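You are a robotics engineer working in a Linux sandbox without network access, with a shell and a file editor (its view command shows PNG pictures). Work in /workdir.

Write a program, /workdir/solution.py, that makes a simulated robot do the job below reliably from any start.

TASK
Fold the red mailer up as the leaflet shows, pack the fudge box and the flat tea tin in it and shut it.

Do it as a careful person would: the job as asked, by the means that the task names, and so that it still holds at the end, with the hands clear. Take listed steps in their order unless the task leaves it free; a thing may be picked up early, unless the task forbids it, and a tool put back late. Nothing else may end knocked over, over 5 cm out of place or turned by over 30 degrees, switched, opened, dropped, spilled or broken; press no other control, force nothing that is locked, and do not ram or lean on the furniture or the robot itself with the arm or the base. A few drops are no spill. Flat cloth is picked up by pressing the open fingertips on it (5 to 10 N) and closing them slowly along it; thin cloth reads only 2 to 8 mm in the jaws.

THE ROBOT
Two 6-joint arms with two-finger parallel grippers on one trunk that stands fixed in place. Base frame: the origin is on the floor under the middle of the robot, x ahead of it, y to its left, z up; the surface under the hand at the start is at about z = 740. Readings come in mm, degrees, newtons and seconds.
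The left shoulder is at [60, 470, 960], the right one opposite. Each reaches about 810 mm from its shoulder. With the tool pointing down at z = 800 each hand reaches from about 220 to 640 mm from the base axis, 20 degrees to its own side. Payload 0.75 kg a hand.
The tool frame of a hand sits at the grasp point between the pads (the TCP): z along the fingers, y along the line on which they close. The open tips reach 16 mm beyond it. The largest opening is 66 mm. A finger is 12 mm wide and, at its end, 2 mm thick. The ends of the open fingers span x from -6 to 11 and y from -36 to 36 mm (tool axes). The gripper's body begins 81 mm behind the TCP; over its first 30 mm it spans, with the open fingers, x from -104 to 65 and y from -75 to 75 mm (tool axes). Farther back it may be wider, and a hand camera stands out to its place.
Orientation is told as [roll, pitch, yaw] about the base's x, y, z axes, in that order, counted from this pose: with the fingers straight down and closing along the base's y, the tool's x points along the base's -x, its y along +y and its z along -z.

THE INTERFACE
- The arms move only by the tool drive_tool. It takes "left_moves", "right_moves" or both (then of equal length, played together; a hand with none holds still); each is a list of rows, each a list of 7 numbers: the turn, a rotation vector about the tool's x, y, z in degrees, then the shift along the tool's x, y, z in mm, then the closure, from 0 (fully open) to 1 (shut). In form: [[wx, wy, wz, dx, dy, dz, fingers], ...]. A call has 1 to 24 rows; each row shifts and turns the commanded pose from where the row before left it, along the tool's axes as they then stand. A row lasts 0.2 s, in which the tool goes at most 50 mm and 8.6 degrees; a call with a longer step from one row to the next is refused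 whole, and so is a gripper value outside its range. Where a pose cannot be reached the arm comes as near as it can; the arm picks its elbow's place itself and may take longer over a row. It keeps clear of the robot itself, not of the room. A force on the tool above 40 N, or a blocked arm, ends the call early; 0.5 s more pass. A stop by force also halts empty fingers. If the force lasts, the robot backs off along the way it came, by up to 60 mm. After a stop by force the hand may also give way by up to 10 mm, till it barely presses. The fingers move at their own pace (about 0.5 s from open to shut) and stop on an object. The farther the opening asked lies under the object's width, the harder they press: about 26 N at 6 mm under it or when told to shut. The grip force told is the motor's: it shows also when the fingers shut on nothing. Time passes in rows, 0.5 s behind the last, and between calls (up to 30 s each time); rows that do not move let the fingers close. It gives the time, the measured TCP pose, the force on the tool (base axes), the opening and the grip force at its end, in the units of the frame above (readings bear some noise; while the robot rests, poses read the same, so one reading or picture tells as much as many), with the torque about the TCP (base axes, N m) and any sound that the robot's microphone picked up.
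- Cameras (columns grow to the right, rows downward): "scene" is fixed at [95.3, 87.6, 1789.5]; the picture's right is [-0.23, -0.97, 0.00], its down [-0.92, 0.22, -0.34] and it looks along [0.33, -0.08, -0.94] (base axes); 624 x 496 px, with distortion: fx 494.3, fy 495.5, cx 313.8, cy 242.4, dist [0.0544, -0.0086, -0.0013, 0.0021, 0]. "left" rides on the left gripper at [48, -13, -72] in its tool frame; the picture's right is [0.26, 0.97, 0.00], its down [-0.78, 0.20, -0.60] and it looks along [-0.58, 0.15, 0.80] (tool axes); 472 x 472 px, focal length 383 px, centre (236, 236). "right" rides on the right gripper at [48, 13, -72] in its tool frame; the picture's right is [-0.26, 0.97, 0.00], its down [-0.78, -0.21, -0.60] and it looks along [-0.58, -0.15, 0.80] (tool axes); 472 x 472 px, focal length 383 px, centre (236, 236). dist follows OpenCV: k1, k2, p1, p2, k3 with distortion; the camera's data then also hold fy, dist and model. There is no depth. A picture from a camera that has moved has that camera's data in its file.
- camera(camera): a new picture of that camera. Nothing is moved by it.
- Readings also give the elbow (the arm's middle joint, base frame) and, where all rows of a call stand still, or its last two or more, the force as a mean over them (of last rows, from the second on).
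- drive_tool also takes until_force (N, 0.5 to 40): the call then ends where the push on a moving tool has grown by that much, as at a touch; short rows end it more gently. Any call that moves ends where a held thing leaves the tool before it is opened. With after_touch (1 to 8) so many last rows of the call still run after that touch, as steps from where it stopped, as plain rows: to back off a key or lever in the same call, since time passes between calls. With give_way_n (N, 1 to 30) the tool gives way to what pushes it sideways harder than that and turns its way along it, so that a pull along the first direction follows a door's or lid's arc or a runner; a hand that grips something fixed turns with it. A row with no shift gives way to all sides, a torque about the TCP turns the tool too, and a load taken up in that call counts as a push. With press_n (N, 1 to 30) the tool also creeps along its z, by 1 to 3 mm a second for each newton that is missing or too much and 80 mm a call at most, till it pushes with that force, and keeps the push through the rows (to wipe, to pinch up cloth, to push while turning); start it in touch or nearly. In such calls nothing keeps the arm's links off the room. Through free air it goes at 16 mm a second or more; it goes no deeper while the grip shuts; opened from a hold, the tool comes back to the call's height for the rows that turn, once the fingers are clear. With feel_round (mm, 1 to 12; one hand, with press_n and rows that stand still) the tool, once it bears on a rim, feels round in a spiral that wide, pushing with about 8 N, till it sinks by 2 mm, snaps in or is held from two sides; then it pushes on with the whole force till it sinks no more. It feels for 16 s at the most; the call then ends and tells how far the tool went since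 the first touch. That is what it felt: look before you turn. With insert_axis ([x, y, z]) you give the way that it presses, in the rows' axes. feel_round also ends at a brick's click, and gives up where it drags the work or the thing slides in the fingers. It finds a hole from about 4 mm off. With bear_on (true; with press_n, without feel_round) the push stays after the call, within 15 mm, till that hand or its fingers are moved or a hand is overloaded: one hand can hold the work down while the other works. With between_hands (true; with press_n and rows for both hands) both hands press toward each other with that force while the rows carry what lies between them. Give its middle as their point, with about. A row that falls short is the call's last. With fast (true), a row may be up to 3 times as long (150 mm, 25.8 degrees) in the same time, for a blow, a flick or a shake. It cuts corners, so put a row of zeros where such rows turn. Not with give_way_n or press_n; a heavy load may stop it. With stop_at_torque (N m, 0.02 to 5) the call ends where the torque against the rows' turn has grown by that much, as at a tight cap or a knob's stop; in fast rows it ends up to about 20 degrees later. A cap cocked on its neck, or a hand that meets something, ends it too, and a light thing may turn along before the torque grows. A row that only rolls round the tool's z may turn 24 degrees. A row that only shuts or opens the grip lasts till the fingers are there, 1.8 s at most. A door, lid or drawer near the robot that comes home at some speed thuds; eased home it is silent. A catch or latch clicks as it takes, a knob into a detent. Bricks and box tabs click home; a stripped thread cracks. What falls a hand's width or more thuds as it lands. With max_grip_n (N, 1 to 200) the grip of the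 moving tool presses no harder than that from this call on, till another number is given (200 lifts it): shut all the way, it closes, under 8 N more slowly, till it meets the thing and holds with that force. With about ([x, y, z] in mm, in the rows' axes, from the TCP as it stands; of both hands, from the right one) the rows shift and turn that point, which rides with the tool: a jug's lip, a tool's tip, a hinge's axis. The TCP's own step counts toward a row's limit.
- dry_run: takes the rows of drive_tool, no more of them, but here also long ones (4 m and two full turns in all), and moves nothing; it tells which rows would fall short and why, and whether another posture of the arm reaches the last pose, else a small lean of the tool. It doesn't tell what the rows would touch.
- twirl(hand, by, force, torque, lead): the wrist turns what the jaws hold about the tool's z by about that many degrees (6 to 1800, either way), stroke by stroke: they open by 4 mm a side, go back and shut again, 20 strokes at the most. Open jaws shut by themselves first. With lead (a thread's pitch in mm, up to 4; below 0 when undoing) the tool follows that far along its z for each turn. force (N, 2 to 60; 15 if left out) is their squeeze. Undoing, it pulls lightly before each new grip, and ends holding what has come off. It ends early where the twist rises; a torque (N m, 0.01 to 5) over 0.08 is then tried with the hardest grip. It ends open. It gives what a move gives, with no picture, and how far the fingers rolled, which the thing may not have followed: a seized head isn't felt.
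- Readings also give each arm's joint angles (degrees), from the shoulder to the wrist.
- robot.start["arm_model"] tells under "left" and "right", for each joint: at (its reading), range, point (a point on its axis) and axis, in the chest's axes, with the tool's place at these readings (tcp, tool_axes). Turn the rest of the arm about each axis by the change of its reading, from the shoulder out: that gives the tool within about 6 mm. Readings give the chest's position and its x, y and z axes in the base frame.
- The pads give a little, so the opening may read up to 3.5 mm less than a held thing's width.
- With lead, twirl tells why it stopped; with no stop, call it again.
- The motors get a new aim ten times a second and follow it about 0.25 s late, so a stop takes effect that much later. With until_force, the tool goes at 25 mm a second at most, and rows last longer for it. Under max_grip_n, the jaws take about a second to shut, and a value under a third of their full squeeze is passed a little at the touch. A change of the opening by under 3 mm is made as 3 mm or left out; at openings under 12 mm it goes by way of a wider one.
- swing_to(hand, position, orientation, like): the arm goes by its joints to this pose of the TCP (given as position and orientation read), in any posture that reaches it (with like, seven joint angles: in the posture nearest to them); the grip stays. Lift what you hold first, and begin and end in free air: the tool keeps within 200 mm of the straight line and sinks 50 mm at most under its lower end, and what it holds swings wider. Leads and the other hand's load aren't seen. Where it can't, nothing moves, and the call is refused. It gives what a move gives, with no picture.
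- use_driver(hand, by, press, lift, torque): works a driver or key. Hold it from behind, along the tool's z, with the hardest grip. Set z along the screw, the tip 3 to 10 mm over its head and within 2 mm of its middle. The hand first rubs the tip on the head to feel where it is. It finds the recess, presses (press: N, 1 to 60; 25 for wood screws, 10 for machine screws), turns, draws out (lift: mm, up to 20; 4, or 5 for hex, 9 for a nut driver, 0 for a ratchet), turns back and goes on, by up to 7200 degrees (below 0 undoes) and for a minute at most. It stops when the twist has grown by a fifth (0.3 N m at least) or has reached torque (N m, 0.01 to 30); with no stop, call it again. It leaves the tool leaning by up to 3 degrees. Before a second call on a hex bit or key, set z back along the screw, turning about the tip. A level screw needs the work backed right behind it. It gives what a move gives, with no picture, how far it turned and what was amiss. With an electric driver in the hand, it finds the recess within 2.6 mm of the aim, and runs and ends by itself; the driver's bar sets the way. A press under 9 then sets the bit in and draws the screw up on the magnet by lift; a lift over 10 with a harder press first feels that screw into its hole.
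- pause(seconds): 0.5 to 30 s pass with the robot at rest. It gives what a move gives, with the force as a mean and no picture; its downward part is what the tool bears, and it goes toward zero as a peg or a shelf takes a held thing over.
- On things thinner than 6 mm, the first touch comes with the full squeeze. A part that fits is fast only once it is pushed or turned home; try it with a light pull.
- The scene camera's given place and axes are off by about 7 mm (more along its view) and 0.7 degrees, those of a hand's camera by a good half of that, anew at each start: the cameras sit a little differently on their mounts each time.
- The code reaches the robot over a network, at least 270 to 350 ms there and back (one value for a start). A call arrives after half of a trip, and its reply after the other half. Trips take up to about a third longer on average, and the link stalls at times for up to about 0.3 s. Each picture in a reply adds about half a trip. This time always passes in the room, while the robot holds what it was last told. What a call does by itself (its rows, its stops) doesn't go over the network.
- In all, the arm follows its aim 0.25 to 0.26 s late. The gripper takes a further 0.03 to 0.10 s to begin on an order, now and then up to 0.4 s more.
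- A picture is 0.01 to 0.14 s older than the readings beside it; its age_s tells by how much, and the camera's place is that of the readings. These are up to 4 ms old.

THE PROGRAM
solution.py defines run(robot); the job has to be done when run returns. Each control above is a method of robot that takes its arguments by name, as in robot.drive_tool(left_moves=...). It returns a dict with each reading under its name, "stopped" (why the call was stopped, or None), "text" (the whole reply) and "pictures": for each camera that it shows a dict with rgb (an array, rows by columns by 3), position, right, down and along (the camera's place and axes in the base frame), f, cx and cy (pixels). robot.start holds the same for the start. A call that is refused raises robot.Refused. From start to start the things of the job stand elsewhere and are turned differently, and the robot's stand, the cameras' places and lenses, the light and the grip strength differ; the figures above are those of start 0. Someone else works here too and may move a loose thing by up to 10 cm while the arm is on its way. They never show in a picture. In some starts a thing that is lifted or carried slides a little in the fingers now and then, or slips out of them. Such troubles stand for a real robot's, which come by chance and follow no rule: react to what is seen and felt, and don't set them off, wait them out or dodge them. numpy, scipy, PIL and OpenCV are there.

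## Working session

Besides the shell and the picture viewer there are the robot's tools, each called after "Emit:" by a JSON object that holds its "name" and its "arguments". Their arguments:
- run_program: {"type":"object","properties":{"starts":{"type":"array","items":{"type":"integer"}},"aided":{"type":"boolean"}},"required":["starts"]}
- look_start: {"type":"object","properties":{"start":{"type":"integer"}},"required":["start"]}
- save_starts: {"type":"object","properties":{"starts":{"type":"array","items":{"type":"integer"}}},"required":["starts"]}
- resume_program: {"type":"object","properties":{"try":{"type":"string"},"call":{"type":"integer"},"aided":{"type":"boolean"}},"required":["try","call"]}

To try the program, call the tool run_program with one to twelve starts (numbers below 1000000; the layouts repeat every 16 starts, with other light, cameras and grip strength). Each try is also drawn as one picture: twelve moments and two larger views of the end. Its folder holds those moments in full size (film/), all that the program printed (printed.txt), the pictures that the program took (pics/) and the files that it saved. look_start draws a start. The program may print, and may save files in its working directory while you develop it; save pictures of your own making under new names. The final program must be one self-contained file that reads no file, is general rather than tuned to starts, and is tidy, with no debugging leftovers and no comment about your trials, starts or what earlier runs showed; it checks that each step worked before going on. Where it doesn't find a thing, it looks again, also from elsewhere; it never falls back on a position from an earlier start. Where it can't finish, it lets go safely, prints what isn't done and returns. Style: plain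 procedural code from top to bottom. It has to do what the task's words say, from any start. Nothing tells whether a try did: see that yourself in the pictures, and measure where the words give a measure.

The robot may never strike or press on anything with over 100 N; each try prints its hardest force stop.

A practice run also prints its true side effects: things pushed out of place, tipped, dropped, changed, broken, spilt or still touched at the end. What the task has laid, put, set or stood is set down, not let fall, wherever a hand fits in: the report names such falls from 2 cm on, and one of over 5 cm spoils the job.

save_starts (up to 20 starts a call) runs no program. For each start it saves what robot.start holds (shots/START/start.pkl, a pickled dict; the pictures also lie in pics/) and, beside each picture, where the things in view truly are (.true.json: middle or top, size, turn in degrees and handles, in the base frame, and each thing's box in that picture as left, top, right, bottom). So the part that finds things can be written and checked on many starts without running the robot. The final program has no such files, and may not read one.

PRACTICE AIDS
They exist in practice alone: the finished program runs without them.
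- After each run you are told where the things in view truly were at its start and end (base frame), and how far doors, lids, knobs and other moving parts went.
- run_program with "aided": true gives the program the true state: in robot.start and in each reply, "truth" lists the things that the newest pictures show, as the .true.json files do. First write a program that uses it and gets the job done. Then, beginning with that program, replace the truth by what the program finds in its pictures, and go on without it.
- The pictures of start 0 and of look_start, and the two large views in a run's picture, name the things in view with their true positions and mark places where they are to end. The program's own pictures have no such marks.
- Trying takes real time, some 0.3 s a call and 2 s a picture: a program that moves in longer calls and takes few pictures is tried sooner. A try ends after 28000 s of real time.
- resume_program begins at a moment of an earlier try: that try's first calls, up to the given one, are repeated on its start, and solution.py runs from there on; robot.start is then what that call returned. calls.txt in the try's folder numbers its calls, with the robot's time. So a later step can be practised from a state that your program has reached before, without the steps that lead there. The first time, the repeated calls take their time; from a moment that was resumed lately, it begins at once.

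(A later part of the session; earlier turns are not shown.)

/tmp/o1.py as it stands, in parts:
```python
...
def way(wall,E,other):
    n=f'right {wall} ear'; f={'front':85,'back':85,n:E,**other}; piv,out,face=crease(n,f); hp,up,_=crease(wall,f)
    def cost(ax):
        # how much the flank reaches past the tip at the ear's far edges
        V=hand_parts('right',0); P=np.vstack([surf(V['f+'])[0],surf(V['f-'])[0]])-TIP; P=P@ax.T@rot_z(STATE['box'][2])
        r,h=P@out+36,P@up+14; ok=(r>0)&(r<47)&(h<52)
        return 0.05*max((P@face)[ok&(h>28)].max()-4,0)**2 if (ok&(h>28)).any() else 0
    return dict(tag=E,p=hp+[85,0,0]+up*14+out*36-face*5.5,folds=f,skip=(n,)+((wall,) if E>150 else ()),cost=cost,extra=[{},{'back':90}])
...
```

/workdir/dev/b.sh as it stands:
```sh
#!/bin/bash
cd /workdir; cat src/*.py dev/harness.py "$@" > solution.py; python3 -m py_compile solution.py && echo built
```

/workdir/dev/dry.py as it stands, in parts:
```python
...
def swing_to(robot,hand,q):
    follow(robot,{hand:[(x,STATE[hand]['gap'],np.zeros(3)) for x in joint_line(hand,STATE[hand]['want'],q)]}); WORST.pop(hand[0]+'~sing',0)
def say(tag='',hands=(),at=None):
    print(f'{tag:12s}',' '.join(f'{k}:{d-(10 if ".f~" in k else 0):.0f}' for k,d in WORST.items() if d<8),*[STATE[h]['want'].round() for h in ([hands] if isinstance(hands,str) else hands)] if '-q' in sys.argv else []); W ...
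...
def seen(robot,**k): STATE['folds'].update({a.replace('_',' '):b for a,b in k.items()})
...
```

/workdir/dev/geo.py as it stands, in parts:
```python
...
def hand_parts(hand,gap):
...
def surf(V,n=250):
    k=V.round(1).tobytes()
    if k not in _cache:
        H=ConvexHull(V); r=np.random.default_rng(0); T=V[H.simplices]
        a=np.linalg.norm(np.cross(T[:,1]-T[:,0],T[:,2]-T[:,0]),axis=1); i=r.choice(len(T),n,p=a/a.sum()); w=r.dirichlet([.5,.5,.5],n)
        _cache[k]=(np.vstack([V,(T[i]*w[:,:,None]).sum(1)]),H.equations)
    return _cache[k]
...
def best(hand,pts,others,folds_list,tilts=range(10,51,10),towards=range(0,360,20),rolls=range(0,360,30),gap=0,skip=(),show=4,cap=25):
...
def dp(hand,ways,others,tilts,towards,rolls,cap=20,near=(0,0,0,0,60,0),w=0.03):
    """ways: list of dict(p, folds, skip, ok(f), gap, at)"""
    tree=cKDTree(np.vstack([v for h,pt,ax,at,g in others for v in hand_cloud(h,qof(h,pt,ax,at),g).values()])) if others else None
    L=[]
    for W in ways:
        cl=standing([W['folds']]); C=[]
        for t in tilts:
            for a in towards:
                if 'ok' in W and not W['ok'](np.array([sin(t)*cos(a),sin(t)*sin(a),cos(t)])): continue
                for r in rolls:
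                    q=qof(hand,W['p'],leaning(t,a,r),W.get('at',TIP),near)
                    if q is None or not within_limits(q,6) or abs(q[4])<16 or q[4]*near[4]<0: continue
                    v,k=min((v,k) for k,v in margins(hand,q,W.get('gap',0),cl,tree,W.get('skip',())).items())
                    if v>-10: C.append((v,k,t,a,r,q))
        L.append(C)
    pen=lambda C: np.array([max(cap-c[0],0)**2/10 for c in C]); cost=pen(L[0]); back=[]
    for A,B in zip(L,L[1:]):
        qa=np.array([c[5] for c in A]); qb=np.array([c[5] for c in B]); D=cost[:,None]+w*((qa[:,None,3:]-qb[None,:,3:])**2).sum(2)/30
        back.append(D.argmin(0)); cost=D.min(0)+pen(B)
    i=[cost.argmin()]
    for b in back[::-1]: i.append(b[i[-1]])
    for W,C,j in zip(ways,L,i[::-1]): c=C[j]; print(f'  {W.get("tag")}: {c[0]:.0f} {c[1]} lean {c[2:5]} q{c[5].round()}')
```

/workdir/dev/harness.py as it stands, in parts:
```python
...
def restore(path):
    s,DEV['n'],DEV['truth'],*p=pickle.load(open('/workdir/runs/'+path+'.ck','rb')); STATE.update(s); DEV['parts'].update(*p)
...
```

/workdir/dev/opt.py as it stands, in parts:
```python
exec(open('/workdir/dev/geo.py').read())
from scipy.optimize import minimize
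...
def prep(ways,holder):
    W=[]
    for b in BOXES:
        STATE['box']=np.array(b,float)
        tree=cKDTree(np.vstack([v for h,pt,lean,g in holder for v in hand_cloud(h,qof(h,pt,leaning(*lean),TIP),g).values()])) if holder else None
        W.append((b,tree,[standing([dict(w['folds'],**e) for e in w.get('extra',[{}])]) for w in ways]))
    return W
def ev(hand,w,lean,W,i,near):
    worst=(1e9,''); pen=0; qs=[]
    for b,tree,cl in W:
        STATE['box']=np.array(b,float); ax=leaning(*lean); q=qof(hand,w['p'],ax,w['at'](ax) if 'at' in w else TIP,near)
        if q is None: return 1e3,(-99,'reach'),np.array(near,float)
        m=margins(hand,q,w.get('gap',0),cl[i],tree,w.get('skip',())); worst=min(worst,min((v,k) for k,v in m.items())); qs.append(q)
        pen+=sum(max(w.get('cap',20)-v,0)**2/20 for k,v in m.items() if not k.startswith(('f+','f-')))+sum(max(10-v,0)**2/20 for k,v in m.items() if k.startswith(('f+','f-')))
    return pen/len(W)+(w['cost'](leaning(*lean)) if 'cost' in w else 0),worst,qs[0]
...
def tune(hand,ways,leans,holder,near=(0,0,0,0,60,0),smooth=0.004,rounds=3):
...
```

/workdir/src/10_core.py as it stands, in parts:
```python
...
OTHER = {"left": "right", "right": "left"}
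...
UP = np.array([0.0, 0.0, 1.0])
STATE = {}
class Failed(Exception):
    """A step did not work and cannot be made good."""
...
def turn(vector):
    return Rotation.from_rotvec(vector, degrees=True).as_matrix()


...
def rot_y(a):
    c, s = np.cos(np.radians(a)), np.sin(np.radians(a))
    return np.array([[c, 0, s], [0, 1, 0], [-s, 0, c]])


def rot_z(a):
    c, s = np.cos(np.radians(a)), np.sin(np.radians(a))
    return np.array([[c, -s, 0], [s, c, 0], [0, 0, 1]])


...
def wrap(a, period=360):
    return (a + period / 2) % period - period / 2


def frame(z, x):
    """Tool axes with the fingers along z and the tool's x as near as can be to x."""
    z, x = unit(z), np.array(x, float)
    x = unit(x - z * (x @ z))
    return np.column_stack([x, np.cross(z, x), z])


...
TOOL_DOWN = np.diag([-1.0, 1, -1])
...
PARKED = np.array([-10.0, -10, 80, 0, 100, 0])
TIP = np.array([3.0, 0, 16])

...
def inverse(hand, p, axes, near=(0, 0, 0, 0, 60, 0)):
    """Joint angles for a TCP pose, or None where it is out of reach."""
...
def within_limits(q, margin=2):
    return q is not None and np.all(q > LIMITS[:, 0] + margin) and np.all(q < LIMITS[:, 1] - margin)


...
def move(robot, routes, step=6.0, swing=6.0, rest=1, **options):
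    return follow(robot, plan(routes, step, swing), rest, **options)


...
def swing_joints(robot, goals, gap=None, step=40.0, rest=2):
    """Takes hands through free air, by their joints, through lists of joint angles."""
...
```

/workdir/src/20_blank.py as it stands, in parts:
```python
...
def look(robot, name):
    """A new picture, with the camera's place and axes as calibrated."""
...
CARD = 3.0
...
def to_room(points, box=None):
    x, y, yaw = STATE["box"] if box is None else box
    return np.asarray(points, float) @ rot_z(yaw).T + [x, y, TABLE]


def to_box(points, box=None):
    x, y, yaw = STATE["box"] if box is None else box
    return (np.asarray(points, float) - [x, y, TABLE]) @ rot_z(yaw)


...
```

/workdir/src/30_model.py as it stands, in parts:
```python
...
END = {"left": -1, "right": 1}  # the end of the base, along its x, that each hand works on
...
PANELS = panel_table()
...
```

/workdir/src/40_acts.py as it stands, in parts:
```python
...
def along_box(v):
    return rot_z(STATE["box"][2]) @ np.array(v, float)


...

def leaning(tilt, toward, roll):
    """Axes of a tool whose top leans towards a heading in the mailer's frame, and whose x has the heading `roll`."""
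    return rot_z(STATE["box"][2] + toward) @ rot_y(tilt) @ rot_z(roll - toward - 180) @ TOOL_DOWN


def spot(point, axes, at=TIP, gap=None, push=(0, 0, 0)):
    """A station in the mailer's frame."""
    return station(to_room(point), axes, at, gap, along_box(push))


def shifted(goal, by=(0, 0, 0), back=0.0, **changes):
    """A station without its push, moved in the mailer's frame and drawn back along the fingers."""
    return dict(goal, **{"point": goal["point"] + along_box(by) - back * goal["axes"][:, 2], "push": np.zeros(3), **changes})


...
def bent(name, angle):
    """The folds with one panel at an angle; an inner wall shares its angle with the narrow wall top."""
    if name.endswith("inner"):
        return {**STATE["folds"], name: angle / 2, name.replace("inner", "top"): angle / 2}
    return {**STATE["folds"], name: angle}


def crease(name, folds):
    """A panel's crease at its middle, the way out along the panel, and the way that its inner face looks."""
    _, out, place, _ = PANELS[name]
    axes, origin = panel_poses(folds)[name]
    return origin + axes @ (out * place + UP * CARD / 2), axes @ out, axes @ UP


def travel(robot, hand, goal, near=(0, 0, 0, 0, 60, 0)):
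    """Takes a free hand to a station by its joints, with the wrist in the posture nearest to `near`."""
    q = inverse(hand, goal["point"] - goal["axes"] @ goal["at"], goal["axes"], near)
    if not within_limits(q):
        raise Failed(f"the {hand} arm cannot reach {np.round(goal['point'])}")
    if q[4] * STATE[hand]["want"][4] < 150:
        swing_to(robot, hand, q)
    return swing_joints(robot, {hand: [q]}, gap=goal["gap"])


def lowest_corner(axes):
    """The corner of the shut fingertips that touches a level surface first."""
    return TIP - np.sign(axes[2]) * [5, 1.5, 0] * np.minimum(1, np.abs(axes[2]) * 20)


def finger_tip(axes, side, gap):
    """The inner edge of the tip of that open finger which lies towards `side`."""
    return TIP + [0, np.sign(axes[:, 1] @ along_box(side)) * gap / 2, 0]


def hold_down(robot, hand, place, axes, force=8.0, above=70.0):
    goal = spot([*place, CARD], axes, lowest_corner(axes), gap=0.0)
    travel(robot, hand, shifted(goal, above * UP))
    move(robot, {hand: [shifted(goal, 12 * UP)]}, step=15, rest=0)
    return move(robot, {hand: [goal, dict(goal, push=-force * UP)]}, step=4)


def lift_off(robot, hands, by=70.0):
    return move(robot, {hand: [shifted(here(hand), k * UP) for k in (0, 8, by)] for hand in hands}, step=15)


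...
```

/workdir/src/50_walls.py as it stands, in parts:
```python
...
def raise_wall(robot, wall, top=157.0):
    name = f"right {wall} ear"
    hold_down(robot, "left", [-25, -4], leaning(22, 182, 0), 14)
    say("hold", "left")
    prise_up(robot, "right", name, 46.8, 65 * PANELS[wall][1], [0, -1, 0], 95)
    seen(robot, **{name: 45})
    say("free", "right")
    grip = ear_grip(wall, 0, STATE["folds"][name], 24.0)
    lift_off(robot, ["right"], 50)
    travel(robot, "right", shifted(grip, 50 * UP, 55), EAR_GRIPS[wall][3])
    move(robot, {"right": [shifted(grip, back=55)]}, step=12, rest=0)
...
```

```bash
cd /workdir; python3 - <<'EOF'
s=open('/tmp/o1.py').read()
s=s[:s.index("H=[")]+'''H=[('left',[-108,0,3],(15,170,90),0)]
k=sys.argv[1]
if k=='a':
    print('back 2'); tune('right',[way('back',E,{}) for E in (35,80,130,172)],[(22,-70,50),(25,-75,60),(33,-90,80),(42,-95,90)],H)
    print('back 2 b'); tune('right',[way('back',E,{'right front ear':98}) for E in (35,80,130,172)],[(22,-70,50),(25,-75,60),(33,-90,80),(42,-95,90)],H)
else:
    print('back 1'); tune('right',[way('back',E,{}) for E in (-20,20,60,100)],[(48,30,340),(50,10,320),(50,5,300),(50,5,300)],H,near=(0,0,0,-106,-50,100))
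    STATE['box']=np.array([360,0,-90.]); print('holder')
    best('left',[[-108,0,3]],[],[{'front':85,'back':85},{'front':85,'back':90,'left front ear':88,'left back ear':88}],tilts=range(5,31,5),towards=range(120,271,15),rolls=range(0,181,30),show=5)
'''
open('/tmp/o1.py','w').write(s)
EOF
time (python3 /tmp/o1.py a > /tmp/oa.txt & python3 /tmp/o1.py b > /tmp/ob.txt; wait); cat /tmp/oa.txt /tmp/ob.txt
```

```text
back 2
  35 [ 38. -61.  89.] cost 12.8 worst 5 plat [  52.   33.  116. -118.   12.  -19.]
  80 [ 33. -68.  50.] cost 1.6 worst 11 plat [ 57.  33. 110. -63.  17. -31.]
  130 [ 31. -75.  50.] cost 0.9 worst 15 plat [ 61.  37.  99. -48.  26. -45.]
  172 [ 41. -92.  89.] cost 10.3 worst 8 plat [ 66.  45.  90. -62.  41. -72.]
back 2 b
  35 [ 39. -61.  89.] cost 12.7 worst 4 plat [  52.   33.  116. -119.   12.  -17.]
  80 [ 32. -68.  51.] cost 1.4 worst 11 plat [ 57.  33. 109. -59.  18. -35.]
  130 [ 31. -94.  49.] cost 1.0 worst 10 f+~right front ear [ 64.  41.  91. -44.  40. -49.]
  172 [ 41. -98.  88.] cost 14.5 worst 9 plat [ 66.  47.  86. -57.  46. -77.]
back 1
  -20 [ 53.   8. 322.] cost 0.0 worst 20 rail~right wing [  26.   49.   90. -109.  -55.   98.]
  20 [ 51.   5. 308.] cost 0.0 worst 20 table [  28.   44.   99. -104.  -50.  105.]
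  60 [ 50.  -4. 287.] cost 0.0 worst 20 table [ 32.  40. 109. -90. -42. 111.]
  100 [ 50. -12. 266.] cost 0.5 worst 17 d405~right wing [ 38.  38. 112. -75. -35. 120.]
holder
  23 motor~left wing tilt 25 toward 180 roll 90 q[  42.   34.  108. -137.  -27.    5.]
  23 motor~left wing tilt 30 toward 180 roll 90 q[  41.   34.  111. -122.  -27.  -11.]
  21 sing tilt 25 toward 195 roll 90 q[  45.   32.  112. -138.  -18.    7.]
  17 sing tilt 30 toward 195 roll 0 q[ 43.  32. 115.  68.  17.  70.]
  17 sing tilt 30 toward 195 roll 90 q[  44.   32.  115. -113.  -16.  -19.]
real	0m30.658s
user	0m45.304s
sys	0m0.296s
```

```bash
cd /workdir; sed -i 's/^BOXES=.*/BOXES=[(370,10,-85),(385,-10,-95),(365,0,-95)]/' dev/opt.py; python3 - <<'EOF'
s=open('/tmp/o1.py').read()
s=s[:s.index("H=[")]+'''H=[('left',[-108,0,3],(25,180,90),0)]
k=sys.argv[1]
if k=='a':
    print('back single'); tune('right',[way('back',E,{}) for E in (-20,20,60,100,140,170)],[(50,10,330),(50,10,320),(50,5,300),(50,-5,300),(50,-12,320),(52,-20,330)],H,near=(0,0,0,-106,-50,100))
    print('back 2'); tune('right',[way('back',E,{}) for E in (45,80,130,170)],[(22,-70,50),(25,-75,60),(33,-90,80),(42,-95,90)],H)
else:
    print('front side'); tune('right',[way('front',E,{'right back ear':98}) for E in (-20,20,60,100,140,170)],[(50,-10,330),(50,-5,330),(50,0,330),(50,5,330),(50,15,350),(50,25,0)],H,near=(0,0,0,-106,-50,100))
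    print('front'); tune('right',[way('front',E,{'right back ear':98}) for E in (-20,20,60,100,140,170)],[(15,-30,-30),(15,-30,0),(15,-30,30),(15,-30,60),(20,0,80),(29,26,60)],H)
'''
open('/tmp/o1.py','w').write(s)
EOF
time (python3 /tmp/o1.py a > /tmp/oa.txt & python3 /tmp/o1.py b > /tmp/ob.txt; wait); cat /tmp/oa.txt /tmp/ob.txt
```

```text
back single
  -20 [ 53.   8. 321.] cost 0.0 worst 20 table [  25.   51.   86. -110.  -56.  100.]
  20 [ 51.   4. 309.] cost 0.0 worst 20 table [  27.   46.   96. -105.  -50.  106.]
  60 [ 52.  -6. 295.] cost 0.0 worst 20 table [ 31.  41. 107. -88. -42. 101.]
  100 [ 52. -19. 276.] cost 1.9 worst 15 d405~right wing [ 38.  39. 113. -61. -33.  95.]
  140 [ 57. -21. 338.] cost 17.5 worst 9 rail~right front ear [ 41.  42. 111. -51. -36.  26.]
  170 [ 61. -22. 339.] cost 67.7 worst -2 rail~right front ear [ 40.  45. 107. -49. -39.  23.]
back 2
  45 [ 44. -38.  71.] cost 0.1 worst 18 sing [ 42.  34. 117. -37. -17. -83.]
  80 [ 29. -64.  63.] cost 0.1 worst 18 sing [ 54.  34. 105. -39.  17. -69.]
  130 [ 33. -90.  66.] cost 0.3 worst 18 f+~front [ 62.  42.  92. -48.  37. -63.]
  170 [ 41. -93.  89.] cost 6.7 worst 14 d405~front [ 64.  47.  87. -60.  42. -75.]
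front side
  -20 [ 51.  -8. 319.] cost 3.8 worst 14 plat [ 38.  34. 128. -64. -41.  54.]
  20 [ 53.  -6. 326.] cost 0.0 worst 23 table [ 34.  36. 123. -73. -43.  54.]
  60 [ 53.  -6. 334.] cost 0.0 worst 21 d405~right wing [ 34.  37. 118. -76. -42.  50.]
  100 [ 52.  -9. 338.] cost 0.0 worst 20 d405~right wing [ 38.  38. 115. -73. -38.  47.]
  140 [ 52. -17. 325.] cost 0.0 worst 11 f+~front [ 44.  37. 117. -54. -33.  45.]
  170 [ 44.   7. 103.] cost 1.6 worst 19 cam~right wing [  43.   39.  105. -103.  -37.  -41.]
front
  -20 [ 10. -29. -10.] cost 6.3 worst 10 plat [ 54.  30. 109.   4.  31. -34.]
  20 [ 18. -36.  24.] cost 0.3 worst 19 plat [ 52.  29. 112.   6.  21. -73.]
  60 [ 21. -27.  49.] cost 0.1 worst 20 sing [  49.   31.  108.   17.   22. -110.]
  100 [ 24. -11.  60.] cost 0.2 worst 20 rail~lid [  47.   34.  103.   34.   27. -137.]
  140 [29.  1. 61.] cost 0.0 worst 16 f+~front [  47.   37.  100.   43.   32. -145.]
  170 [34. 16. 65.] cost 1.2 worst 19 cam~right wing [  45.   39.   97.   52.   41. -155.]
real	0m37.888s
user	1m8.812s
sys	0m0.168s
```

```bash
cd /workdir; python3 - <<'EOF'
import re
s=open('src/40_acts.py').read()
a=s.index('def leaning('); b=s.index('def spot(')
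s=s[:a]+'''def own(hand, v):
    """A point or direction that is told for the right hand, mirrored for the left."""
    return np.array(v, float) * [END[hand], 1, 1]


def leaning(hand, tilt, toward, roll):
    """Axes of a tool whose top leans to the heading `toward` and whose x has the heading `roll`.

    Headings count from the hand's own end of the mailer (0) to the lid (90)."""
    if hand == "left":
        toward, roll = 180 - toward, 180 - roll
    return rot_z(STATE["box"][2] + toward) @ rot_y(tilt) @ rot_z(roll - toward - 180) @ TOOL_DOWN


'''+s[b:]
a=s.index('def travel('); b=s.index('def finger_tip(')
s=s[:a]+'''def go_aloft(robot, hand, gap=None):
    return swing_joints(robot, {hand: [np.r_[ALOFT, STATE[hand]["want"][3:]]]}, gap=gap, rest=0)


def travel(robot, hand, goal, near=(0, 0, 0, 0, 60, 0)):
    """Takes a free hand to a station; the wrist turns high up at the side, to the posture nearest to `near`."""
    q = inverse(hand, goal["point"] - goal["axes"] @ goal["at"], goal["axes"], near)
    if not within_limits(q):
        raise Failed(f"the {hand} arm cannot reach {np.round(goal['point'])}")
    now = STATE[hand]["want"]
    postures = [np.r_[ALOFT, now[3:]], np.r_[ALOFT, q[3:]], q]
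    if q[4] * now[4] < 0:
        middle = np.r_[ALOFT, (now[3:] + q[3:]) / 2]
        middle[4] = 25 * np.sign(now[4])
        swing_joints(robot, {hand: [postures.pop(0), middle]}, rest=0)
        swing_to(robot, hand, middle * [1, 1, 1, 1, -1, 1])
    return swing_joints(robot, {hand: postures}, gap=goal["gap"])


def leading_corner(axes, way=-UP):
    """The corner of the shut fingertips that comes first when they move along `way` in the mailer's frame."""
    return TIP + [5, 1.5, 0] * np.clip(5 * along_box(way) @ axes, -1, 1)


'''+s[b:]
s=s.replace('lowest_corner','leading_corner')
s=s.replace('''    goal = spot([*place, CARD], axes, leading_corner(axes), gap=0.0)
    travel(robot, hand, shifted(goal, above * UP))''','''    axes = leaning(hand, *lean)
    goal = spot(own(hand, [*place, CARD]), axes, leading_corner(axes), gap=0.0)
    travel(robot, hand, shifted(goal, above * UP))''').replace('def hold_down(robot, hand, place, axes, force=8.0, above=70.0):','def hold_down(robot, hand, place, lean, force=14.0, above=90.0):')
open('src/40_acts.py','w').write(s)
s=open('src/10_core.py').read()
s=s.replace('TIP = np.array','ALOFT = np.array([22.0, -4, 106])\nTIP = np.array')
open('src/10_core.py','w').write(s)
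s=open('src/50_walls.py').read()
s=s.replace('hold_down(robot, "left", [-25, -4], leaning(22, 182, 0), 14)','hold_down(robot, "left", [25, -4], (22, -2, 180))')
open('src/50_walls.py','w').write(s)
for f in ('dev/opt.py','dev/geo.py'):
    s=open(f).read()
    s=s.replace('leaning(*lean)',"leaning('right',*lean)").replace('leaning(t,a,r)',"leaning('right',t,a,r)")
    open(f,'w').write(s)
EOF
cat > src/55_ears.py <<'EOF'


# ---------------------------------------------------------------- ears

# Rows of the ear's angle and the tool's lean at it. The lid is in the way of a back ear, which takes two strokes.
EAR_STROKES = {
    "back": [([(-35, 53, 8, 321), (20, 51, 4, 309), (60, 52, -6, 295), (110, 52, -15, 280)], [0, 0, 0, -100, -50, 100]),
             ([(42, 22, -75, 60), (80, 27, -72, 63), (130, 33, -90, 66), (172, 41, -93, 89)], [0, 0, 0, -30, 30, -70])],
    "front": [([(-35, 10, -29, -10), (20, 18, -36, 24), (60, 20, -25, 49), (100, 24, -11, 60), (140, 29, 1, 61),
                (172, 34, 16, 65)], [0, 0, 0, 0, 30, -30])]}


def lean_at(table, angle):
    columns = np.array(table, float).T
    return [np.interp(angle, columns[0], column) for column in columns[1:]]


def ear_push(hand, wall, table, angle, force=0.0):
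    """The shut fingertips low on the outside of an ear, where they cannot bend its wall back."""
    name = f"{hand} {wall} ear"
    _, out, face = crease(name, bent(name, angle))
    pivot, up, _ = crease(wall, STATE["folds"])
    axes = leaning(hand, *lean_at(table, angle))
    point = pivot + own(hand, [85, 0, 0]) + 14 * up + 36 * out - face * CARD / 2
    return spot(point, axes, leading_corner(axes, face), 0.0, force * face)


def fold_ear(robot, hand, wall):
    """Pushes an ear round until it lies along its wall, so that it springs back to about square."""
    name = f"{hand} {wall} ear"
    for table, near in EAR_STROKES[wall]:
        first, last = table[0][0], table[-1][0]
        start = ear_push(hand, wall, table, first)
        travel(robot, hand, shifted(start, back=90), near)
        move(robot, {hand: [shifted(start, back=20), start]}, step=10, rest=0)
        say("behind", hand, start["at"])
        angles = np.linspace(first, last, int((last - first) / 10))
        STATE["folds"][name] = last
        move(robot, {hand: [ear_push(hand, wall, table, a, np.interp(a, [0, 90], [0, 3.5])) for a in angles[1:]]}, step=7, rest=2)
        say(f"{wall} {last}", hand, ear_push(hand, wall, table, last)["at"])
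        back = [ear_push(hand, wall, table, a) for a in np.linspace(last, 0.6 * last - 25, 9)[1:]]
        STATE["folds"][name] = 0.6 * (last - 12)
        move(robot, {hand: back + [shifted(back[-1], back=90)]}, step=12, swing=8, rest=0)
        say("out", hand)


def fold_ears(robot, hand):
    hold_down(robot, OTHER[hand], [108, 0], (22, 5, 90))
    say("hold", OTHER[hand])
    seen(robot)
    for wall in ("back", "front"):
        fold_ear(robot, hand, wall)
    lift_off(robot, [OTHER[hand]], 90)


def wall_grip(hand, gap=None, box=None):
    """A hand on the front wall, from above."""
    home, STATE["box"] = STATE["box"], STATE["box"] if box is None else box
    pivot, up, _ = crease("front", {"front": 86})
    goal = spot(pivot + own(hand, [42, 0, 0]) + 36 * up, leaning(hand, 10, -20, 180), gap=gap)
    STATE["box"] = home
    return goal


def carry(robot, hand, goal):
    """Takes the mailer by its front wall and slides it to a new place and turn."""
    grip, box = wall_grip(hand, 36.0), STATE["box"]
    travel(robot, hand, shifted(grip, 70 * UP))
    move(robot, {hand: [grip, dict(grip, gap=0.0)]}, step=7, rest=3)
    say("grip", hand)
    change = wrap(goal - box, np.array([1e9, 1e9, 360]))
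    move(robot, {hand: [wall_grip(hand, box=box + k * change) for k in np.linspace(0, 1, 6)]}, step=10, swing=4, rest=2)
    STATE["box"] = np.array(goal, float)
    grip = wall_grip(hand, 30.0)
    move(robot, {hand: [grip, shifted(grip, 70 * UP)]}, step=8, rest=0)
    say("carried", hand)
EOF
cat > dev/e16.py <<'EOF'
def main(robot):
    restore('021_start13/94'); seen(robot,front=85,back=85)
    go_aloft(robot,'right')
    carry(robot,'left',np.array([378,0,-90.])); go_aloft(robot,'left'); look(robot,'scene'); seen(robot); say('look')
    for h in ('right','left'):
        fold_ears(robot,h); look(robot,'scene'); seen(robot); say('ears done')
EOF
python3 dev/dry.py dev/e16.py -q
```

```text
grip         l.f~front:-2 [ 64.  32.  98.  -1.  40. 166.]
carried      l.f~front:-2 l.rail~lid:-12 l.rail~tuck:-9 l.rail~left wing:2 [ 57.  29.  88.   3.  53. 146.]
look         
hold          [  41.   36.  101.   33.   33. -165.]
behind        [  24.   49.   90. -107.  -53.   99.]
back 110     r.d405~right wing:5 r.rail~right inner:7 [ 38.  39. 114. -59. -33.  95.]
out          r.f~right back ear:-7 r.d405~right wing:7 [  19.   29.  116. -101.  -49.  104.]
behind       r.f~right back ear:-6 [ 51.  35. 101. -27.  29. -77.]
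back 172     r.rail~front:8 r.rail~right front ear:7 [ 63.  47.  86. -59.  45. -73.]
out          r.rail~right front ear:7 r.f~right back ear:-5 [ 58.  20. 109. -32.  34. -71.]
behind        [ 56.  30. 108.   2.  32. -26.]
front 172    r.f~front:-5 r.f~right front ear:-5 [  45.   38.  100.   54.   37. -153.]
out          r.f~front:-2 r.f~right front ear:-10 [  45.   16.  113.   18.   32. -112.]
ears done    
hold          [  41.   36.  101.   33.   33. -165.]
behind        [  24.   49.   90. -107.  -53.   99.]
back 110     l.d405~left wing:5 [ 38.  39. 114. -59. -33.  95.]
out          l.f~left back ear:-7 l.d405~left wing:7 [  19.   29.  116. -101.  -49.  104.]
behind       l.f~left back ear:-6 [ 51.  35. 101. -27.  29. -77.]
back 172     l.rail~front:8 [ 63.  47.  86. -59.  45. -73.]
out          l.f~left back ear:-5 [ 58.  20. 109. -32.  34. -71.]
behind        [ 56.  30. 108.   2.  32. -26.]
front 172    l.f~front:-5 l.f~left front ear:-5 [  45.   38.  100.   54.   37. -153.]
out          l.f~front:-2 l.f~left front ear:-10 [  45.   16.  113.   18.   32. -112.]
ears done    
end          
```

```bash
cd /workdir; python3 - <<'EOF'
s=open('src/55_ears.py').read()
s=s.replace('''        travel(robot, hand, shifted(start, back=90), near)
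        move(robot, {hand: [shifted(start, back=20), start]}, step=10, rest=0)
''','''        aside = own(hand, [25, 0, 0])
        travel(robot, hand, shifted(start, aside, 80), near)
        move(robot, {hand: [shifted(start, aside), start]}, step=10, rest=0)
''')
a=s.index('def wall_grip(')
s=s[:a]+'''def carried(goal, box):
    """A station as it would be with the mailer at another place and turn."""
    return dict(goal, point=to_room(to_box(goal["point"]), box), axes=rot_z(box[2] - STATE["box"][2]) @ goal["axes"])


def carry(robot, hand, goal):
    """Takes the mailer by its front wall and slides it to a new place and turn."""
    pivot, up, _ = crease("front", STATE["folds"])
    grip = spot(pivot + own(hand, [42, 0, 0]) + 36 * up, leaning(hand, 10, -20, 180), gap=36.0)
    travel(robot, hand, shifted(grip, 70 * UP))
    move(robot, {hand: [grip, dict(grip, gap=0.0)]}, step=7, rest=3)
    say("grip", hand)
    grip = carried(grip, goal)
    move(robot, {hand: [dict(grip, gap=0.0)]}, step=8, swing=3, rest=2)
    STATE["box"] = np.array(goal, float)
    move(robot, {hand: [grip, shifted(grip, 70 * UP)]}, step=8, rest=0)
    say("carried", hand)
'''
open('src/55_ears.py','w').write(s)
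EOF
dev/b.sh dev/e16.py
```

```text
built
```

Emit:
{"name": "resume_program", "arguments": {"try": "021_start13", "call": 94, "aided": true}}

```text
start 13: the program ran to its end; ended at 437 s after 56 calls; force stops 1, the hardest at 40 N; side effects: none; picture: runs/023_start13/film.png
truly, at the start (base frame, mm): red mailer middle [330.0, -1.0, 741.0], turned -79.0 degrees; fudge box middle [269.0, 352.0, 748.0], turned 148.0 degrees; red mailer inside top [334.0, 0.0, 743.0], turned -79.0 degrees; flat tea tin middle [351.0, -321.0, 748.0], turned 112.0 degrees; red mailer left back ear middle [387.0, 120.0, 741.0], turned to 0.0 degrees (shut 90.0, open 0.0); red mailer left lid wing middle [468.0, 126.0, 741.0], turned to 0.0 degrees (shut 90.0, open 0.0); red mailer left inner wall middle [295.0, 177.0, 741.0], turned to -0.0 degrees (shut 90.0, open 0.0); red mailer right outer wall middle [353.0, -116.0, 741.0], turned to -0.0 degrees (shut 90.0, open 0.0); red mailer left wall top middle [301.0, 146.0, 741.0], turned to -0.0 degrees (shut 90.0, open 0.0); red mailer right wall top middle [360.0, -148.0, 741.0], turned to -0.0 degrees (shut 90.0, open 0.0); red mailer right front ear middle [274.0, -122.0, 741.0], turned to -0.0 degrees (shut 90.0, open 0.0); red mailer right inner wall middle [366.0, -179.0, 741.0], turned to -0.0 degrees (shut 90.0, open 0.0); red mailer left outer wall middle [308.0, 114.0, 741.0], turned to -0.0 degrees (shut 90.0, open 0.0); red mailer right back ear middle [429.0, -91.0, 741.0], turned to 0.0 degrees (shut 90.0, open 0.0); red mailer front wall middle [252.0, -17.0, 741.0], turned to 0.0 degrees (shut 90.0, open 0.0); red mailer back wall middle [410.0, 15.0, 741.0], turned to -0.0 degrees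 (shut 90.0, open 0.0)
truly, at the end (base frame, mm): red mailer middle [427.0, -29.0, 742.0], turned -100.0 degrees; fudge box middle [269.0, 352.0, 748.0], turned 148.0 degrees; red mailer inside top [431.0, -30.0, 743.0], turned -100.0 degrees; flat tea tin middle [351.0, -321.0, 748.0], turned 112.0 degrees; red mailer right front ear middle [377.0, -106.0, 774.0], turned to 93.7 degrees (shut 90.0, open 0.0); red mailer right lid wing middle [499.0, -141.0, 843.0], turned to 1.1 degrees (shut 90.0, open 0.0); red mailer left front ear middle [386.0, 86.0, 768.0], turned to -3.8 degrees (shut 90.0, open 0.0); red mailer right outer wall middle [408.0, -145.0, 742.0], turned to -0.0 degrees (shut 90.0, open 0.0); red mailer lid middle [516.0, -45.0, 842.0], turned to 0.4 degrees (shut 90.0, open 0.0); red mailer front wall middle [369.0, -20.0, 769.0], turned to 75.2 degrees (shut 90.0, open 0.0); red mailer right wall top middle [402.0, -177.0, 742.0], turned to 1.0 degrees (shut 90.0, open 0.0); red mailer tuck flap middle [542.0, -49.0, 913.0], turned to 0.1 degrees (shut 90.0, open 0.0); red mailer back wall middle [488.0, -40.0, 769.0], turned to 68.9 degrees (shut 90.0, open 0.0); red mailer right inner wall middle [397.0, -208.0, 743.0], turned to 0.9 degrees (shut 90.0, open 0.0); red mailer left wall top middle [452.0, 118.0, 742.0], turned to 0.5 degrees (shut 90.0, open 0.0); red mailer left outer wall middle [447.0, 86.0, 742.0], turned to 0.0 degrees (shut 90.0, open 0.0)
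truly, parts that move: red mailer left back ear turns from 90 (shut) to 0 (open) degrees: 0 at the start, -8.8 to 172 on the way, 91.9 at the end; red mailer left lid wing turns from 90 (shut) to 0 (open) degrees: 0 at the start, 0 to 0.2 on the way, 0.1 at the end; red mailer left inner wall turns from 90 (shut) to 0 (open) degrees: -0 at the start, -0 to -0 on the way, -0 at the end; red mailer right outer wall turns from 90 (shut) to 0 (open) degrees: -0 at the start, -1.3 to 0.7 on the way, -0 at the end; red mailer left wall top turns from 90 (shut) to 0 (open) degrees: -0 at the start, -0 to 0.5 on the way, 0.5 at the end; red mailer right wall top turns from 90 (shut) to 0 (open) degrees: -0 at the start, -0 to 1.2 on the way, 1 at the end; red mailer right front ear turns from 90 (shut) to 0 (open) degrees: -0 at the start, -0 to 172 on the way, 93.7 at the end; red mailer right inner wall turns from 90 (shut) to 0 (open) degrees: -0 at the start, -0 to 1 on the way, 0.9 at the end
-9 Lfe=-7 Rbe=58 box 379 -8 742 yaw -90 tilt 0
[115] behind r:[114.9  29.6  17.3] e[ 2.1 -0.9 -1.1] F[ 4. -2.  2.] | B=74 Lbe=-9 Lfe=-6 Rbe=70 Rfe=5 box 379 -8 741 yaw -90 tilt 0
[116] back 172 r:[49.8 49.5 17.3] e[0.2 2.6 1. ] F[ 3. -2.  2.] | B=70 F=85 Lbe=-9 Lfe=-6 Rbe=172 Rfe=5 box 379 -8 741 yaw -90 tilt 0
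[117] out r:[111.4 -17.7 101.2] e[ 1.4 -1.3 -0.2] F[-3.  1. -2.] | F=85 Lbe=-9 Lfe=-6 Rbe=92 Rfe=5 box 379 -8 742 yaw -90 tilt 0
[120] behind r:[115.3 -75.   12.6] e[ 1.7 -0.4 -0.8] F[ 2. -1.  1.] | F=85 Lbe=-9 Lfe=-6 Rbe=92 Rfe=5 box 380 -8 742 yaw -90 tilt 0
[122] front 172 r:[ 49.7 -48.3  17.6] e[ 0.2 -2.   1.5] F[3. 1. 4.] | B=70 F=50 Lbe=-9 Lfe=-6 Rbe=92 Rfe=172 box 385 -6 741 yaw -88 tilt 0
[123] out r:[130.  -27.2 101.1] e[ 0.5 -1.7 -0. ] F[-1.  1. -1.] | F=68 Lbe=-9 Lfe=-6 Rbe=92 Rfe=94 box 385 -6 742 yaw -88 tilt 0
[125] ears done | Lbe=-9 Lfe=-6 Rbe=91 Rfe=94 box 385 -5 741 yaw -88 tilt 0
[129] hold r:[106.5  -3.8   4.1] e[-0.2 -3.   0.5] F[ 6. -4. 29.] | F=68 Lbe=-9 Lfe=-6 Rbe=91 Rfe=94 box 386 -4 742 yaw -88 tilt 0
[134] behind l:[-114.7   76.6    8.1] e[-1.1 -0.2  1.1] F[-2. -3.  1.] | B=70 F=68 Lbe=-9 Rbe=91 Rfe=94 box 386 -4 742 yaw -88 tilt 0
[135] back 110 l:[-71.4  23.9  27.9] e[ 2.7 -0.3  1.3] F[-3. -2.  2.] | B=74 Lbe=114 Lfe=-6 Rbe=91 Rfe=94 box 386 -4 742 yaw -88 tilt 0
[136] out l:[-183.4   37.5   78.3] e[-0.6 -1.3 -1.3] F[ 1.  3. -1.] | F=68 Lbe=58 Rbe=91 Rfe=94 box 386 -4 742 yaw -88 tilt 0
[140] behind l:[-113.6   34.7   21.9] e[-0.9 -0.1 -0.7] F[-3. -2.  2.] | B=68 Lbe=69 Lfe=-6 Rbe=91 Rfe=94 box 386 -3 741 yaw -88 tilt 0
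[141] back 172 l:[-51.   53.7  17.6] e[-1.4  3.4  0.8] F[-4. -3.  2.] | B=63 F=68 Lbe=172 Rbe=91 Rfe=94 box 387 -3 741 yaw -88 tilt 0
[142] out l:[-110.5  -12.4  106.9] e[-0.5 -1.  -1.4] F[ 3.  3. -1.] | F=68 Lbe=92 Lfe=-6 Rbe=91 Rfe=94 box 387 -3 742 yaw -89 tilt 0
   !! 145 stopped in row 11 (left hand): the force on the tool passed its limit at 40 N (the readings are from after the stop); the commanded pose is now the me
[145] behind l:[-138.1  -80.5    4.4] e[-0.2 -0.1  0.2] F[ 2.  1. -1.] | B=65 F=62 Lfe=-5 Rbe=91 Rfe=93 box 401 -11 741 yaw -92 tilt 0
[147] front 172 l:[-46.6 -53.7  28.4] e[ 3.  -2.9 11.4] F[-2. -2.  1.] | B=68 F=75 Lbe=92 Lfe=-4 Rbe=91 Rfe=96 box 426 -34 741 yaw -99 tilt 0
[148] out l:[-129.9  -29.6  123.7] e[-0.4  2.3 13.6] F[ 3.  3. -0.] | B=68 F=75 Lfe=-4 Rbe=91 Rfe=95 box 426 -33 741 yaw -99 tilt 0
[150] ears done | B=69 F=75 Lfe=-4 Rbe=91 Rfe=94 box 427 -29 742 yaw -100 tilt 0
```

```bash
cd /workdir; head -12 runs/023_start13/printed.txt
```

```text
[98] grip l:[-45.3 -57.   35.8] e[-3.3 -1.8 -1.5] F[-2. -0.  2.] | B=84 F=86 Lbe=-9 Lfe=-7 Rfe=5 box 330 3 741 yaw -80 tilt 0
[100] carried l:[-42.9 -54.2 105.3] e[-0.9  0.9 -2. ] F[-0.  0. -2.] | B=83 F=85 Lbe=-9 Lfe=-7 Rfe=5 box 378 -6 741 yaw -90 tilt 0
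[102] look | Lbe=-9 Lfe=-7 Rbe=3 Rfe=5 box 378 -6 741 yaw -90 tilt 0
[107] hold l:[-108.8   -2.8    2.7] e[-2.2 -2.  -0.9] F[-5. -3. 29.] | B=82 F=85 Lbe=-9 Lfe=-7 Rbe=3 Rfe=5 box 379 -7 742 yaw -90 tilt 0
[109] behind r:[113.8  74.2  11.5] e[ 0.2 -0.8 -1. ] F[ 2. -3.  2.] | B=82 Lbe=-9 Lfe=-7 Rbe=3 box 379 -7 742 yaw -90 tilt 0
[110] back 110 r:[71.  17.2 21.2] e[-3.1 -2.1  1.4] F[ 2. -2.  2.] | B=81 Lbe=-9 Lfe=-7 Rbe=113 Rfe=5 box 379 -7 742 yaw -90 tilt 0
[111] out r:[183.4  33.4  74. ] e[ 0.6 -1.1 -1.5] F[-1.  3. -2.] | F=85 Lbe=-9 Lfe=-7 Rbe=58 box 379 -8 742 yaw -90 tilt 0
[115] behind r:[114.9  29.6  17.3] e[ 2.1 -0.9 -1.1] F[ 4. -2.  2.] | B=74 Lbe=-9 Lfe=-6 Rbe=70 Rfe=5 box 379 -8 741 yaw -90 tilt 0
[116] back 172 r:[49.8 49.5 17.3] e[0.2 2.6 1. ] F[ 3. -2.  2.] | B=70 F=85 Lbe=-9 Lfe=-6 Rbe=172 Rfe=5 box 379 -8 741 yaw -90 tilt 0
[117] out r:[111.4 -17.7 101.2] e[ 1.4 -1.3 -0.2] F[-3.  1. -2.] | F=85 Lbe=-9 Lfe=-6 Rbe=92 Rfe=5 box 379 -8 742 yaw -90 tilt 0
[120] behind r:[115.3 -75.   12.6] e[ 1.7 -0.4 -0.8] F[ 2. -1.  1.] | F=85 Lbe=-9 Lfe=-6 Rbe=92 Rfe=5 box 380 -8 742 yaw -90 tilt 0
[122] front 172 r:[ 49.7 -48.3  17.6] e[ 0.2 -2.   1.5] F[3. 1. 4.] | B=70 F=50 Lbe=-9 Lfe=-6 Rbe=92 Rfe=172 box 385 -6 741 yaw -88 tilt 0
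```

View /workdir/runs/023_start13/film.png

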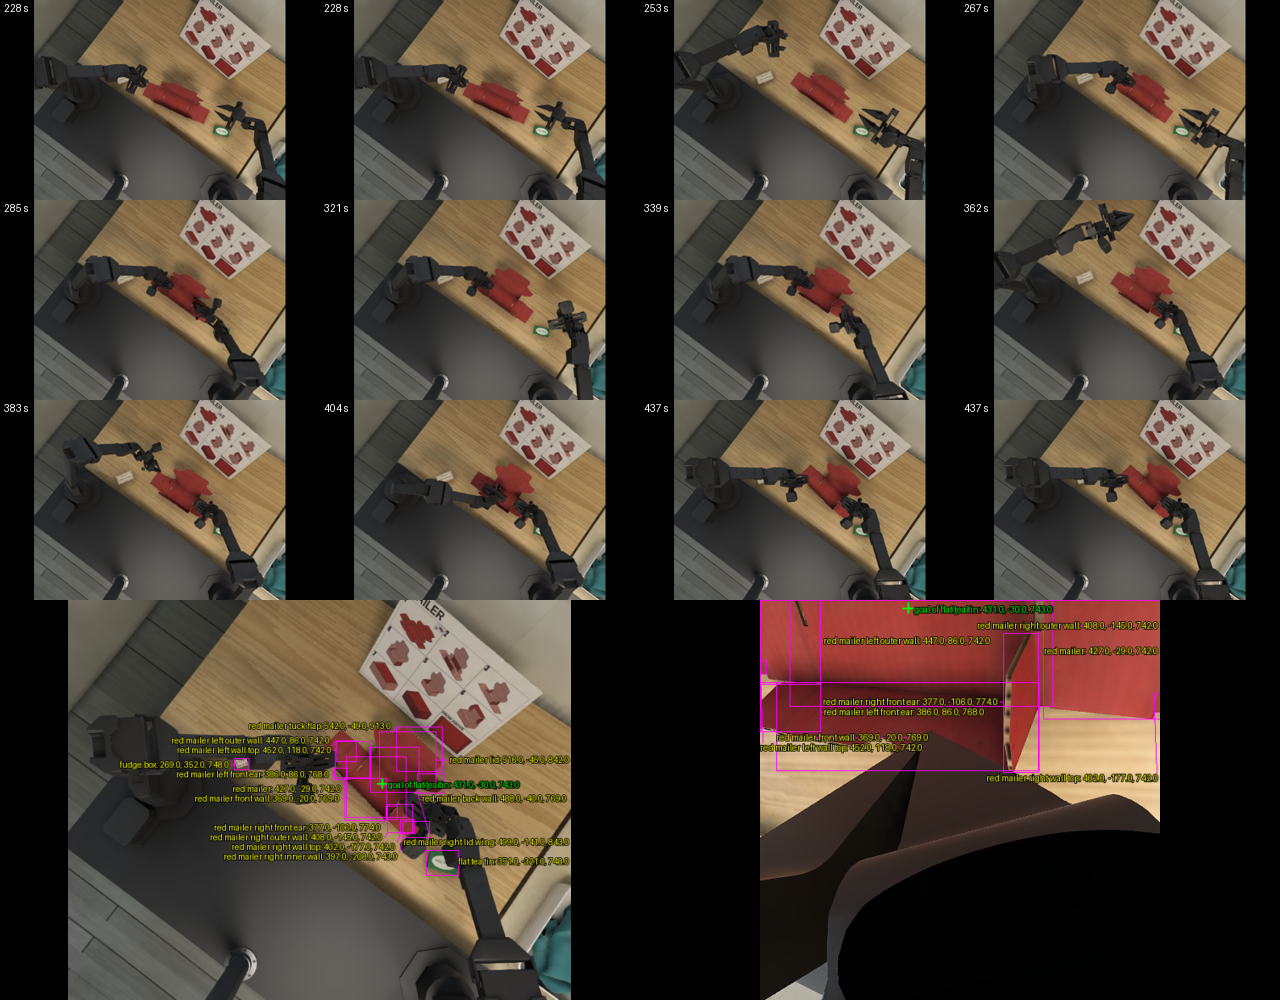

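```bash
cd /workdir; cat >> dev/opt.py <<'EOF'
def grid(hand,ways,holder,tilts,towards,rolls,near,smooth=0.004,refine=True):
    W=prep(ways,holder); W1=W[:1]; L=[]
    for i,w in enumerate(ways):
        C=[]
        for t in tilts:
            for a in towards:
                for r in rolls:
                    c,worst,q=ev(hand,w,(t,a,r),W1,i,near)
                    if q[4]*near[4]>0 and c<300: C.append((c,(t,a,r),q))
        L.append(C)
    cost=np.array([c[0] for c in L[0]]); back=[]
    for A,B in zip(L,L[1:]):
        qa=np.array([c[2] for c in A]); qb=np.array([c[2] for c in B]); D=cost[:,None]+smooth*.5*((qa[:,None,3:]-qb[None,:,3:])**2).sum(2)
        back.append(D.argmin(0)); cost=D.min(0)+np.array([c[0] for c in B])
    i=[cost.argmin()]
    for b in back[::-1]: i.append(b[i[-1]])
    leans=[list(C[j][1]) for C,j in zip(L,i[::-1])]
    for k in range(1,len(leans)): leans[k][2]=leans[k-1][2]+wrap(leans[k][2]-leans[k-1][2])
    tune(hand,ways,leans,holder,L[0][i[-1]][2],smooth,rounds=2)
EOF
cat > /tmp/o1.py <<'EOF'
exec(open('/workdir/dev/opt.py').read())
import sys
def way(wall,E,other):
    n=f'right {wall} ear'; f={'front':85,'back':85,n:E,**other}; piv,out,face=crease(n,f); hp,up,_=crease(wall,f)
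    def cost(ax):
        V=hand_parts('right',0); P=np.vstack([surf(V['f+'])[0],surf(V['f-'])[0]])-TIP; P=P@ax.T@rot_z(STATE['box'][2])
        r,h=P@out+36,P@up+10; ok=(r>0)&(r<50)&(h<56)&((h>24)|(r<15))
        return 0.3*max((P@face)[ok].max()-2,0)**2 if ok.any() else 0
    p=hp+[85,0,0]+up*10+out*36-face*5.5; p[2]=11
    return dict(tag=E,p=p,folds=f,skip=(n,)+((wall,) if E>150 else ()),cost=cost,extra=[{},{'back':88}],cap=16)
H=[('left',[-40,-10,3],(20,210,90),0)]
wall=sys.argv[1]; o='front' if wall=='back' else 'back'
for other in (0,88):
    print(wall,'other ear',other)
    grid('right',[way(wall,E,{f'right {o} ear':other}) for E in (-20,30,75,120,158)],H,(42,48,54),(-22,-10,2,14,26),range(0,360,24),(0,0,0,-90,-45,40))
EOF
time (python3 /tmp/o1.py back > /tmp/oa.txt & python3 /tmp/o1.py front > /tmp/ob.txt; wait); cat /tmp/oa.txt /tmp/ob.txt
```

```text
back other ear 0
  -20 [ 48.  36. 151.] cost 0.7 worst 14 rail~right wing [  27.   62.   59. -133.  -79.  -57.]
  30 [ 46.  19. 126.] cost 0.0 worst 17 rail~right wing [  28.   49.   87. -123.  -58.  -51.]
  75 [ 44.   6. 106.] cost 0.0 worst 19 motor~right wing [  33.   42.  100. -110.  -43.  -43.]
  120 [44. -7. 90.] cost 0.0 worst 16 cam~right wing [ 39.  41. 103. -97. -32. -39.]
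  158 [ 45. -19.  75.] cost 4.0 worst 9 d405~right front ear [ 42.  41. 103. -80. -24. -40.]
back other ear 88
  -20 [ 48.  36. 151.] cost 0.7 worst 14 rail~right wing [  27.   62.   59. -133.  -79.  -57.]
  30 [ 46.  20. 131.] cost 0.0 worst 17 table [  28.   49.   86. -123.  -59.  -56.]
  75 [ 46.   4. 111.] cost 0.0 worst 18 table [  32.   42.  101. -106.  -43.  -54.]
  120 [47. -8. 94.] cost 0.0 worst 13 f-~right front ear [ 38.  41. 105. -90. -33. -50.]
  158 [ 48. -18.  77.] cost 0.1 worst 15 cam~right wing [ 42.  42. 104. -73. -27. -49.]
front other ear 0
  -20 [ 52. -17.  15.] cost 31.9 worst -17 plat [ 42.  34. 133. -44. -42. -20.]
  30 [ 50. -15.  29.] cost 0.0 worst 16 table [ 38.  34. 126. -57. -37. -23.]
  75 [ 50. -11.  43.] cost 0.0 worst 19 table [ 38.  37. 118. -69. -36. -24.]
  120 [49. -3. 61.] cost 0.0 worst 16 table [ 39.  40. 111. -83. -37. -23.]
  158 [49.  6. 77.] cost 0.1 worst 16 table [ 41.  41. 106. -94. -41. -25.]
front other ear 88
  -20 [ 52. -17.  15.] cost 31.9 worst -17 plat [ 42.  34. 133. -44. -42. -20.]
  30 [ 51. -13.  35.] cost 0.0 worst 16 table [ 37.  35. 125. -61. -39. -25.]
  75 [50. -6. 50.] cost 0.0 worst 18 table [ 36.  38. 116. -79. -39. -21.]
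  120 [49.  1. 64.] cost 0.0 worst 16 table [ 38.  40. 108. -89. -40. -21.]
  158 [49.  7. 77.] cost 0.0 worst 16 table [ 40.  42. 105. -96. -42. -22.]
real	1m3.330s
user	2m0.743s
sys	0m0.475s
```

```bash
cd /workdir; python3 - <<'EOF'
s=open('src/55_ears.py').read()
a=s.index('# Rows of the ear'); b=s.index('def carried(')
s=s[:a]+'''# Rows of an ear's angle and the tool's lean at it.
EAR_LEANS = {"front": [(-30, 50, -6, 35), (30, 50, -12, 35), (75, 50, -9, 46), (120, 49, -1, 62), (158, 49, 7, 77)],
             "back": [(-30, 48, 30, 146), (30, 46, 19, 128), (75, 46, 4, 110), (120, 47, -8, 93), (158, 48, -18, 77)]}


def lean_at(table, angle):
    columns = np.array(table, float).T
    return [np.interp(angle, columns[0], column) for column in columns[1:]]


def ear_push(hand, wall, angle, force=0.0):
    """The shut fingertips low on the outside of an ear, where they cannot bend its wall back."""
    name = f"{hand} {wall} ear"
    _, out, face = crease(name, {wall: 90, name: angle})
    axes = leaning(hand, *lean_at(EAR_LEANS[wall], angle))
    clear = CARD / 2 + np.abs(along_box(face) @ axes) @ [5, 1.5, 0]
    point = own(hand, [85, 52.5 * PANELS[wall][1][1], np.interp(angle, [30, 158], [14, 9.5])]) + 36 * out - clear * face
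    return spot(point, axes, gap=0.0, push=force * face)


def fold_ear(robot, hand, wall, top=158.0):
    """Pushes an ear round until it nearly lies along its wall, so that it springs back to about square."""
    name = f"{hand} {wall} ear"
    start = ear_push(hand, wall, -30)
    travel(robot, hand, shifted(start, 20 * UP, 70), [0, 0, 0, -90, -50, -40])
    move(robot, {hand: [start]}, step=10, rest=0)
    say("behind", hand)
    for a0, a1 in ((-30, 30), (30, 80), (80, 120), (120, top)):
        STATE["folds"][name] = a1
        move(robot, {hand: [ear_push(hand, wall, a, np.interp(a, [0, 90], [0, 3])) for a in np.linspace(a0, a1, 6)[1:]]}, step=7, rest=1)
        say(f"{wall} {a1}", hand)
    back = [ear_push(hand, wall, a) for a in np.linspace(top, 72, 8)[1:]]
    STATE["folds"][name] = 0.6 * (top - 12)
    move(robot, {hand: back + [shifted(back[-1], back=90)]}, step=12, swing=8, rest=0)
    say("out", hand)


def fold_ears(robot, hand):
    hold_down(robot, OTHER[hand], [40, -10], (20, -30, 90))
    say("hold", OTHER[hand])
    seen(robot)
    for wall in ("front", "back"):
        fold_ear(robot, hand, wall)
    lift_off(robot, [OTHER[hand]], 90)


'''+s[b:]
open('src/55_ears.py','w').write(s)
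EOF
cat > dev/e16.py <<'EOF'
def main(robot):
    restore('023_start13/102'); seen(robot,front=85,back=85)
    if 'dry' in os.sys.argv[0]: STATE['box']=np.array([378,0,-90.])
    for h in ('right','left'):
        fold_ears(robot,h); look(robot,'scene'); seen(robot); say('ears done')
EOF
python3 dev/dry.py dev/e16.py -q | grep -v '^[a-z0-9 ]*\[' ; dev/b.sh dev/e16.py
```

```text
front 158.0  r.rail~right inner:7 [ 40.  41. 109. -88. -39. -27.]
out          r.f~right front ear:-10 r.rail~right inner:8 [ 29.  21. 133. -77. -38. -20.]
back 158.0    [ 41.  41. 108. -63. -25. -56.]
out          r.f~right back ear:-10 [  23.   28.  113. -111.  -47.  -51.]
ears done    
hold         hands:-9 [  53.   40.   93.    5.   27. -131.]
front 158.0   [ 40.  41. 109. -88. -39. -27.]
out          l.f~left front ear:-10 [ 29.  21. 133. -77. -38. -20.]
back 158.0    [ 41.  41. 108. -63. -25. -56.]
out          l.f~left back ear:-10 [  23.   28.  113. -111.  -47.  -51.]
ears done    
end          
built
```

```bash
cd /workdir; sed -i 's/^    lift_off(robot, \[OTHER\[hand\]\], 90)$/    lift_off(robot, [OTHER[hand]], 90)\n    go_aloft(robot, OTHER[hand])/' src/55_ears.py; python3 dev/dry.py dev/e16.py | grep hold; dev/b.sh dev/e16.py
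```

```text
hold         
hold         
built
```

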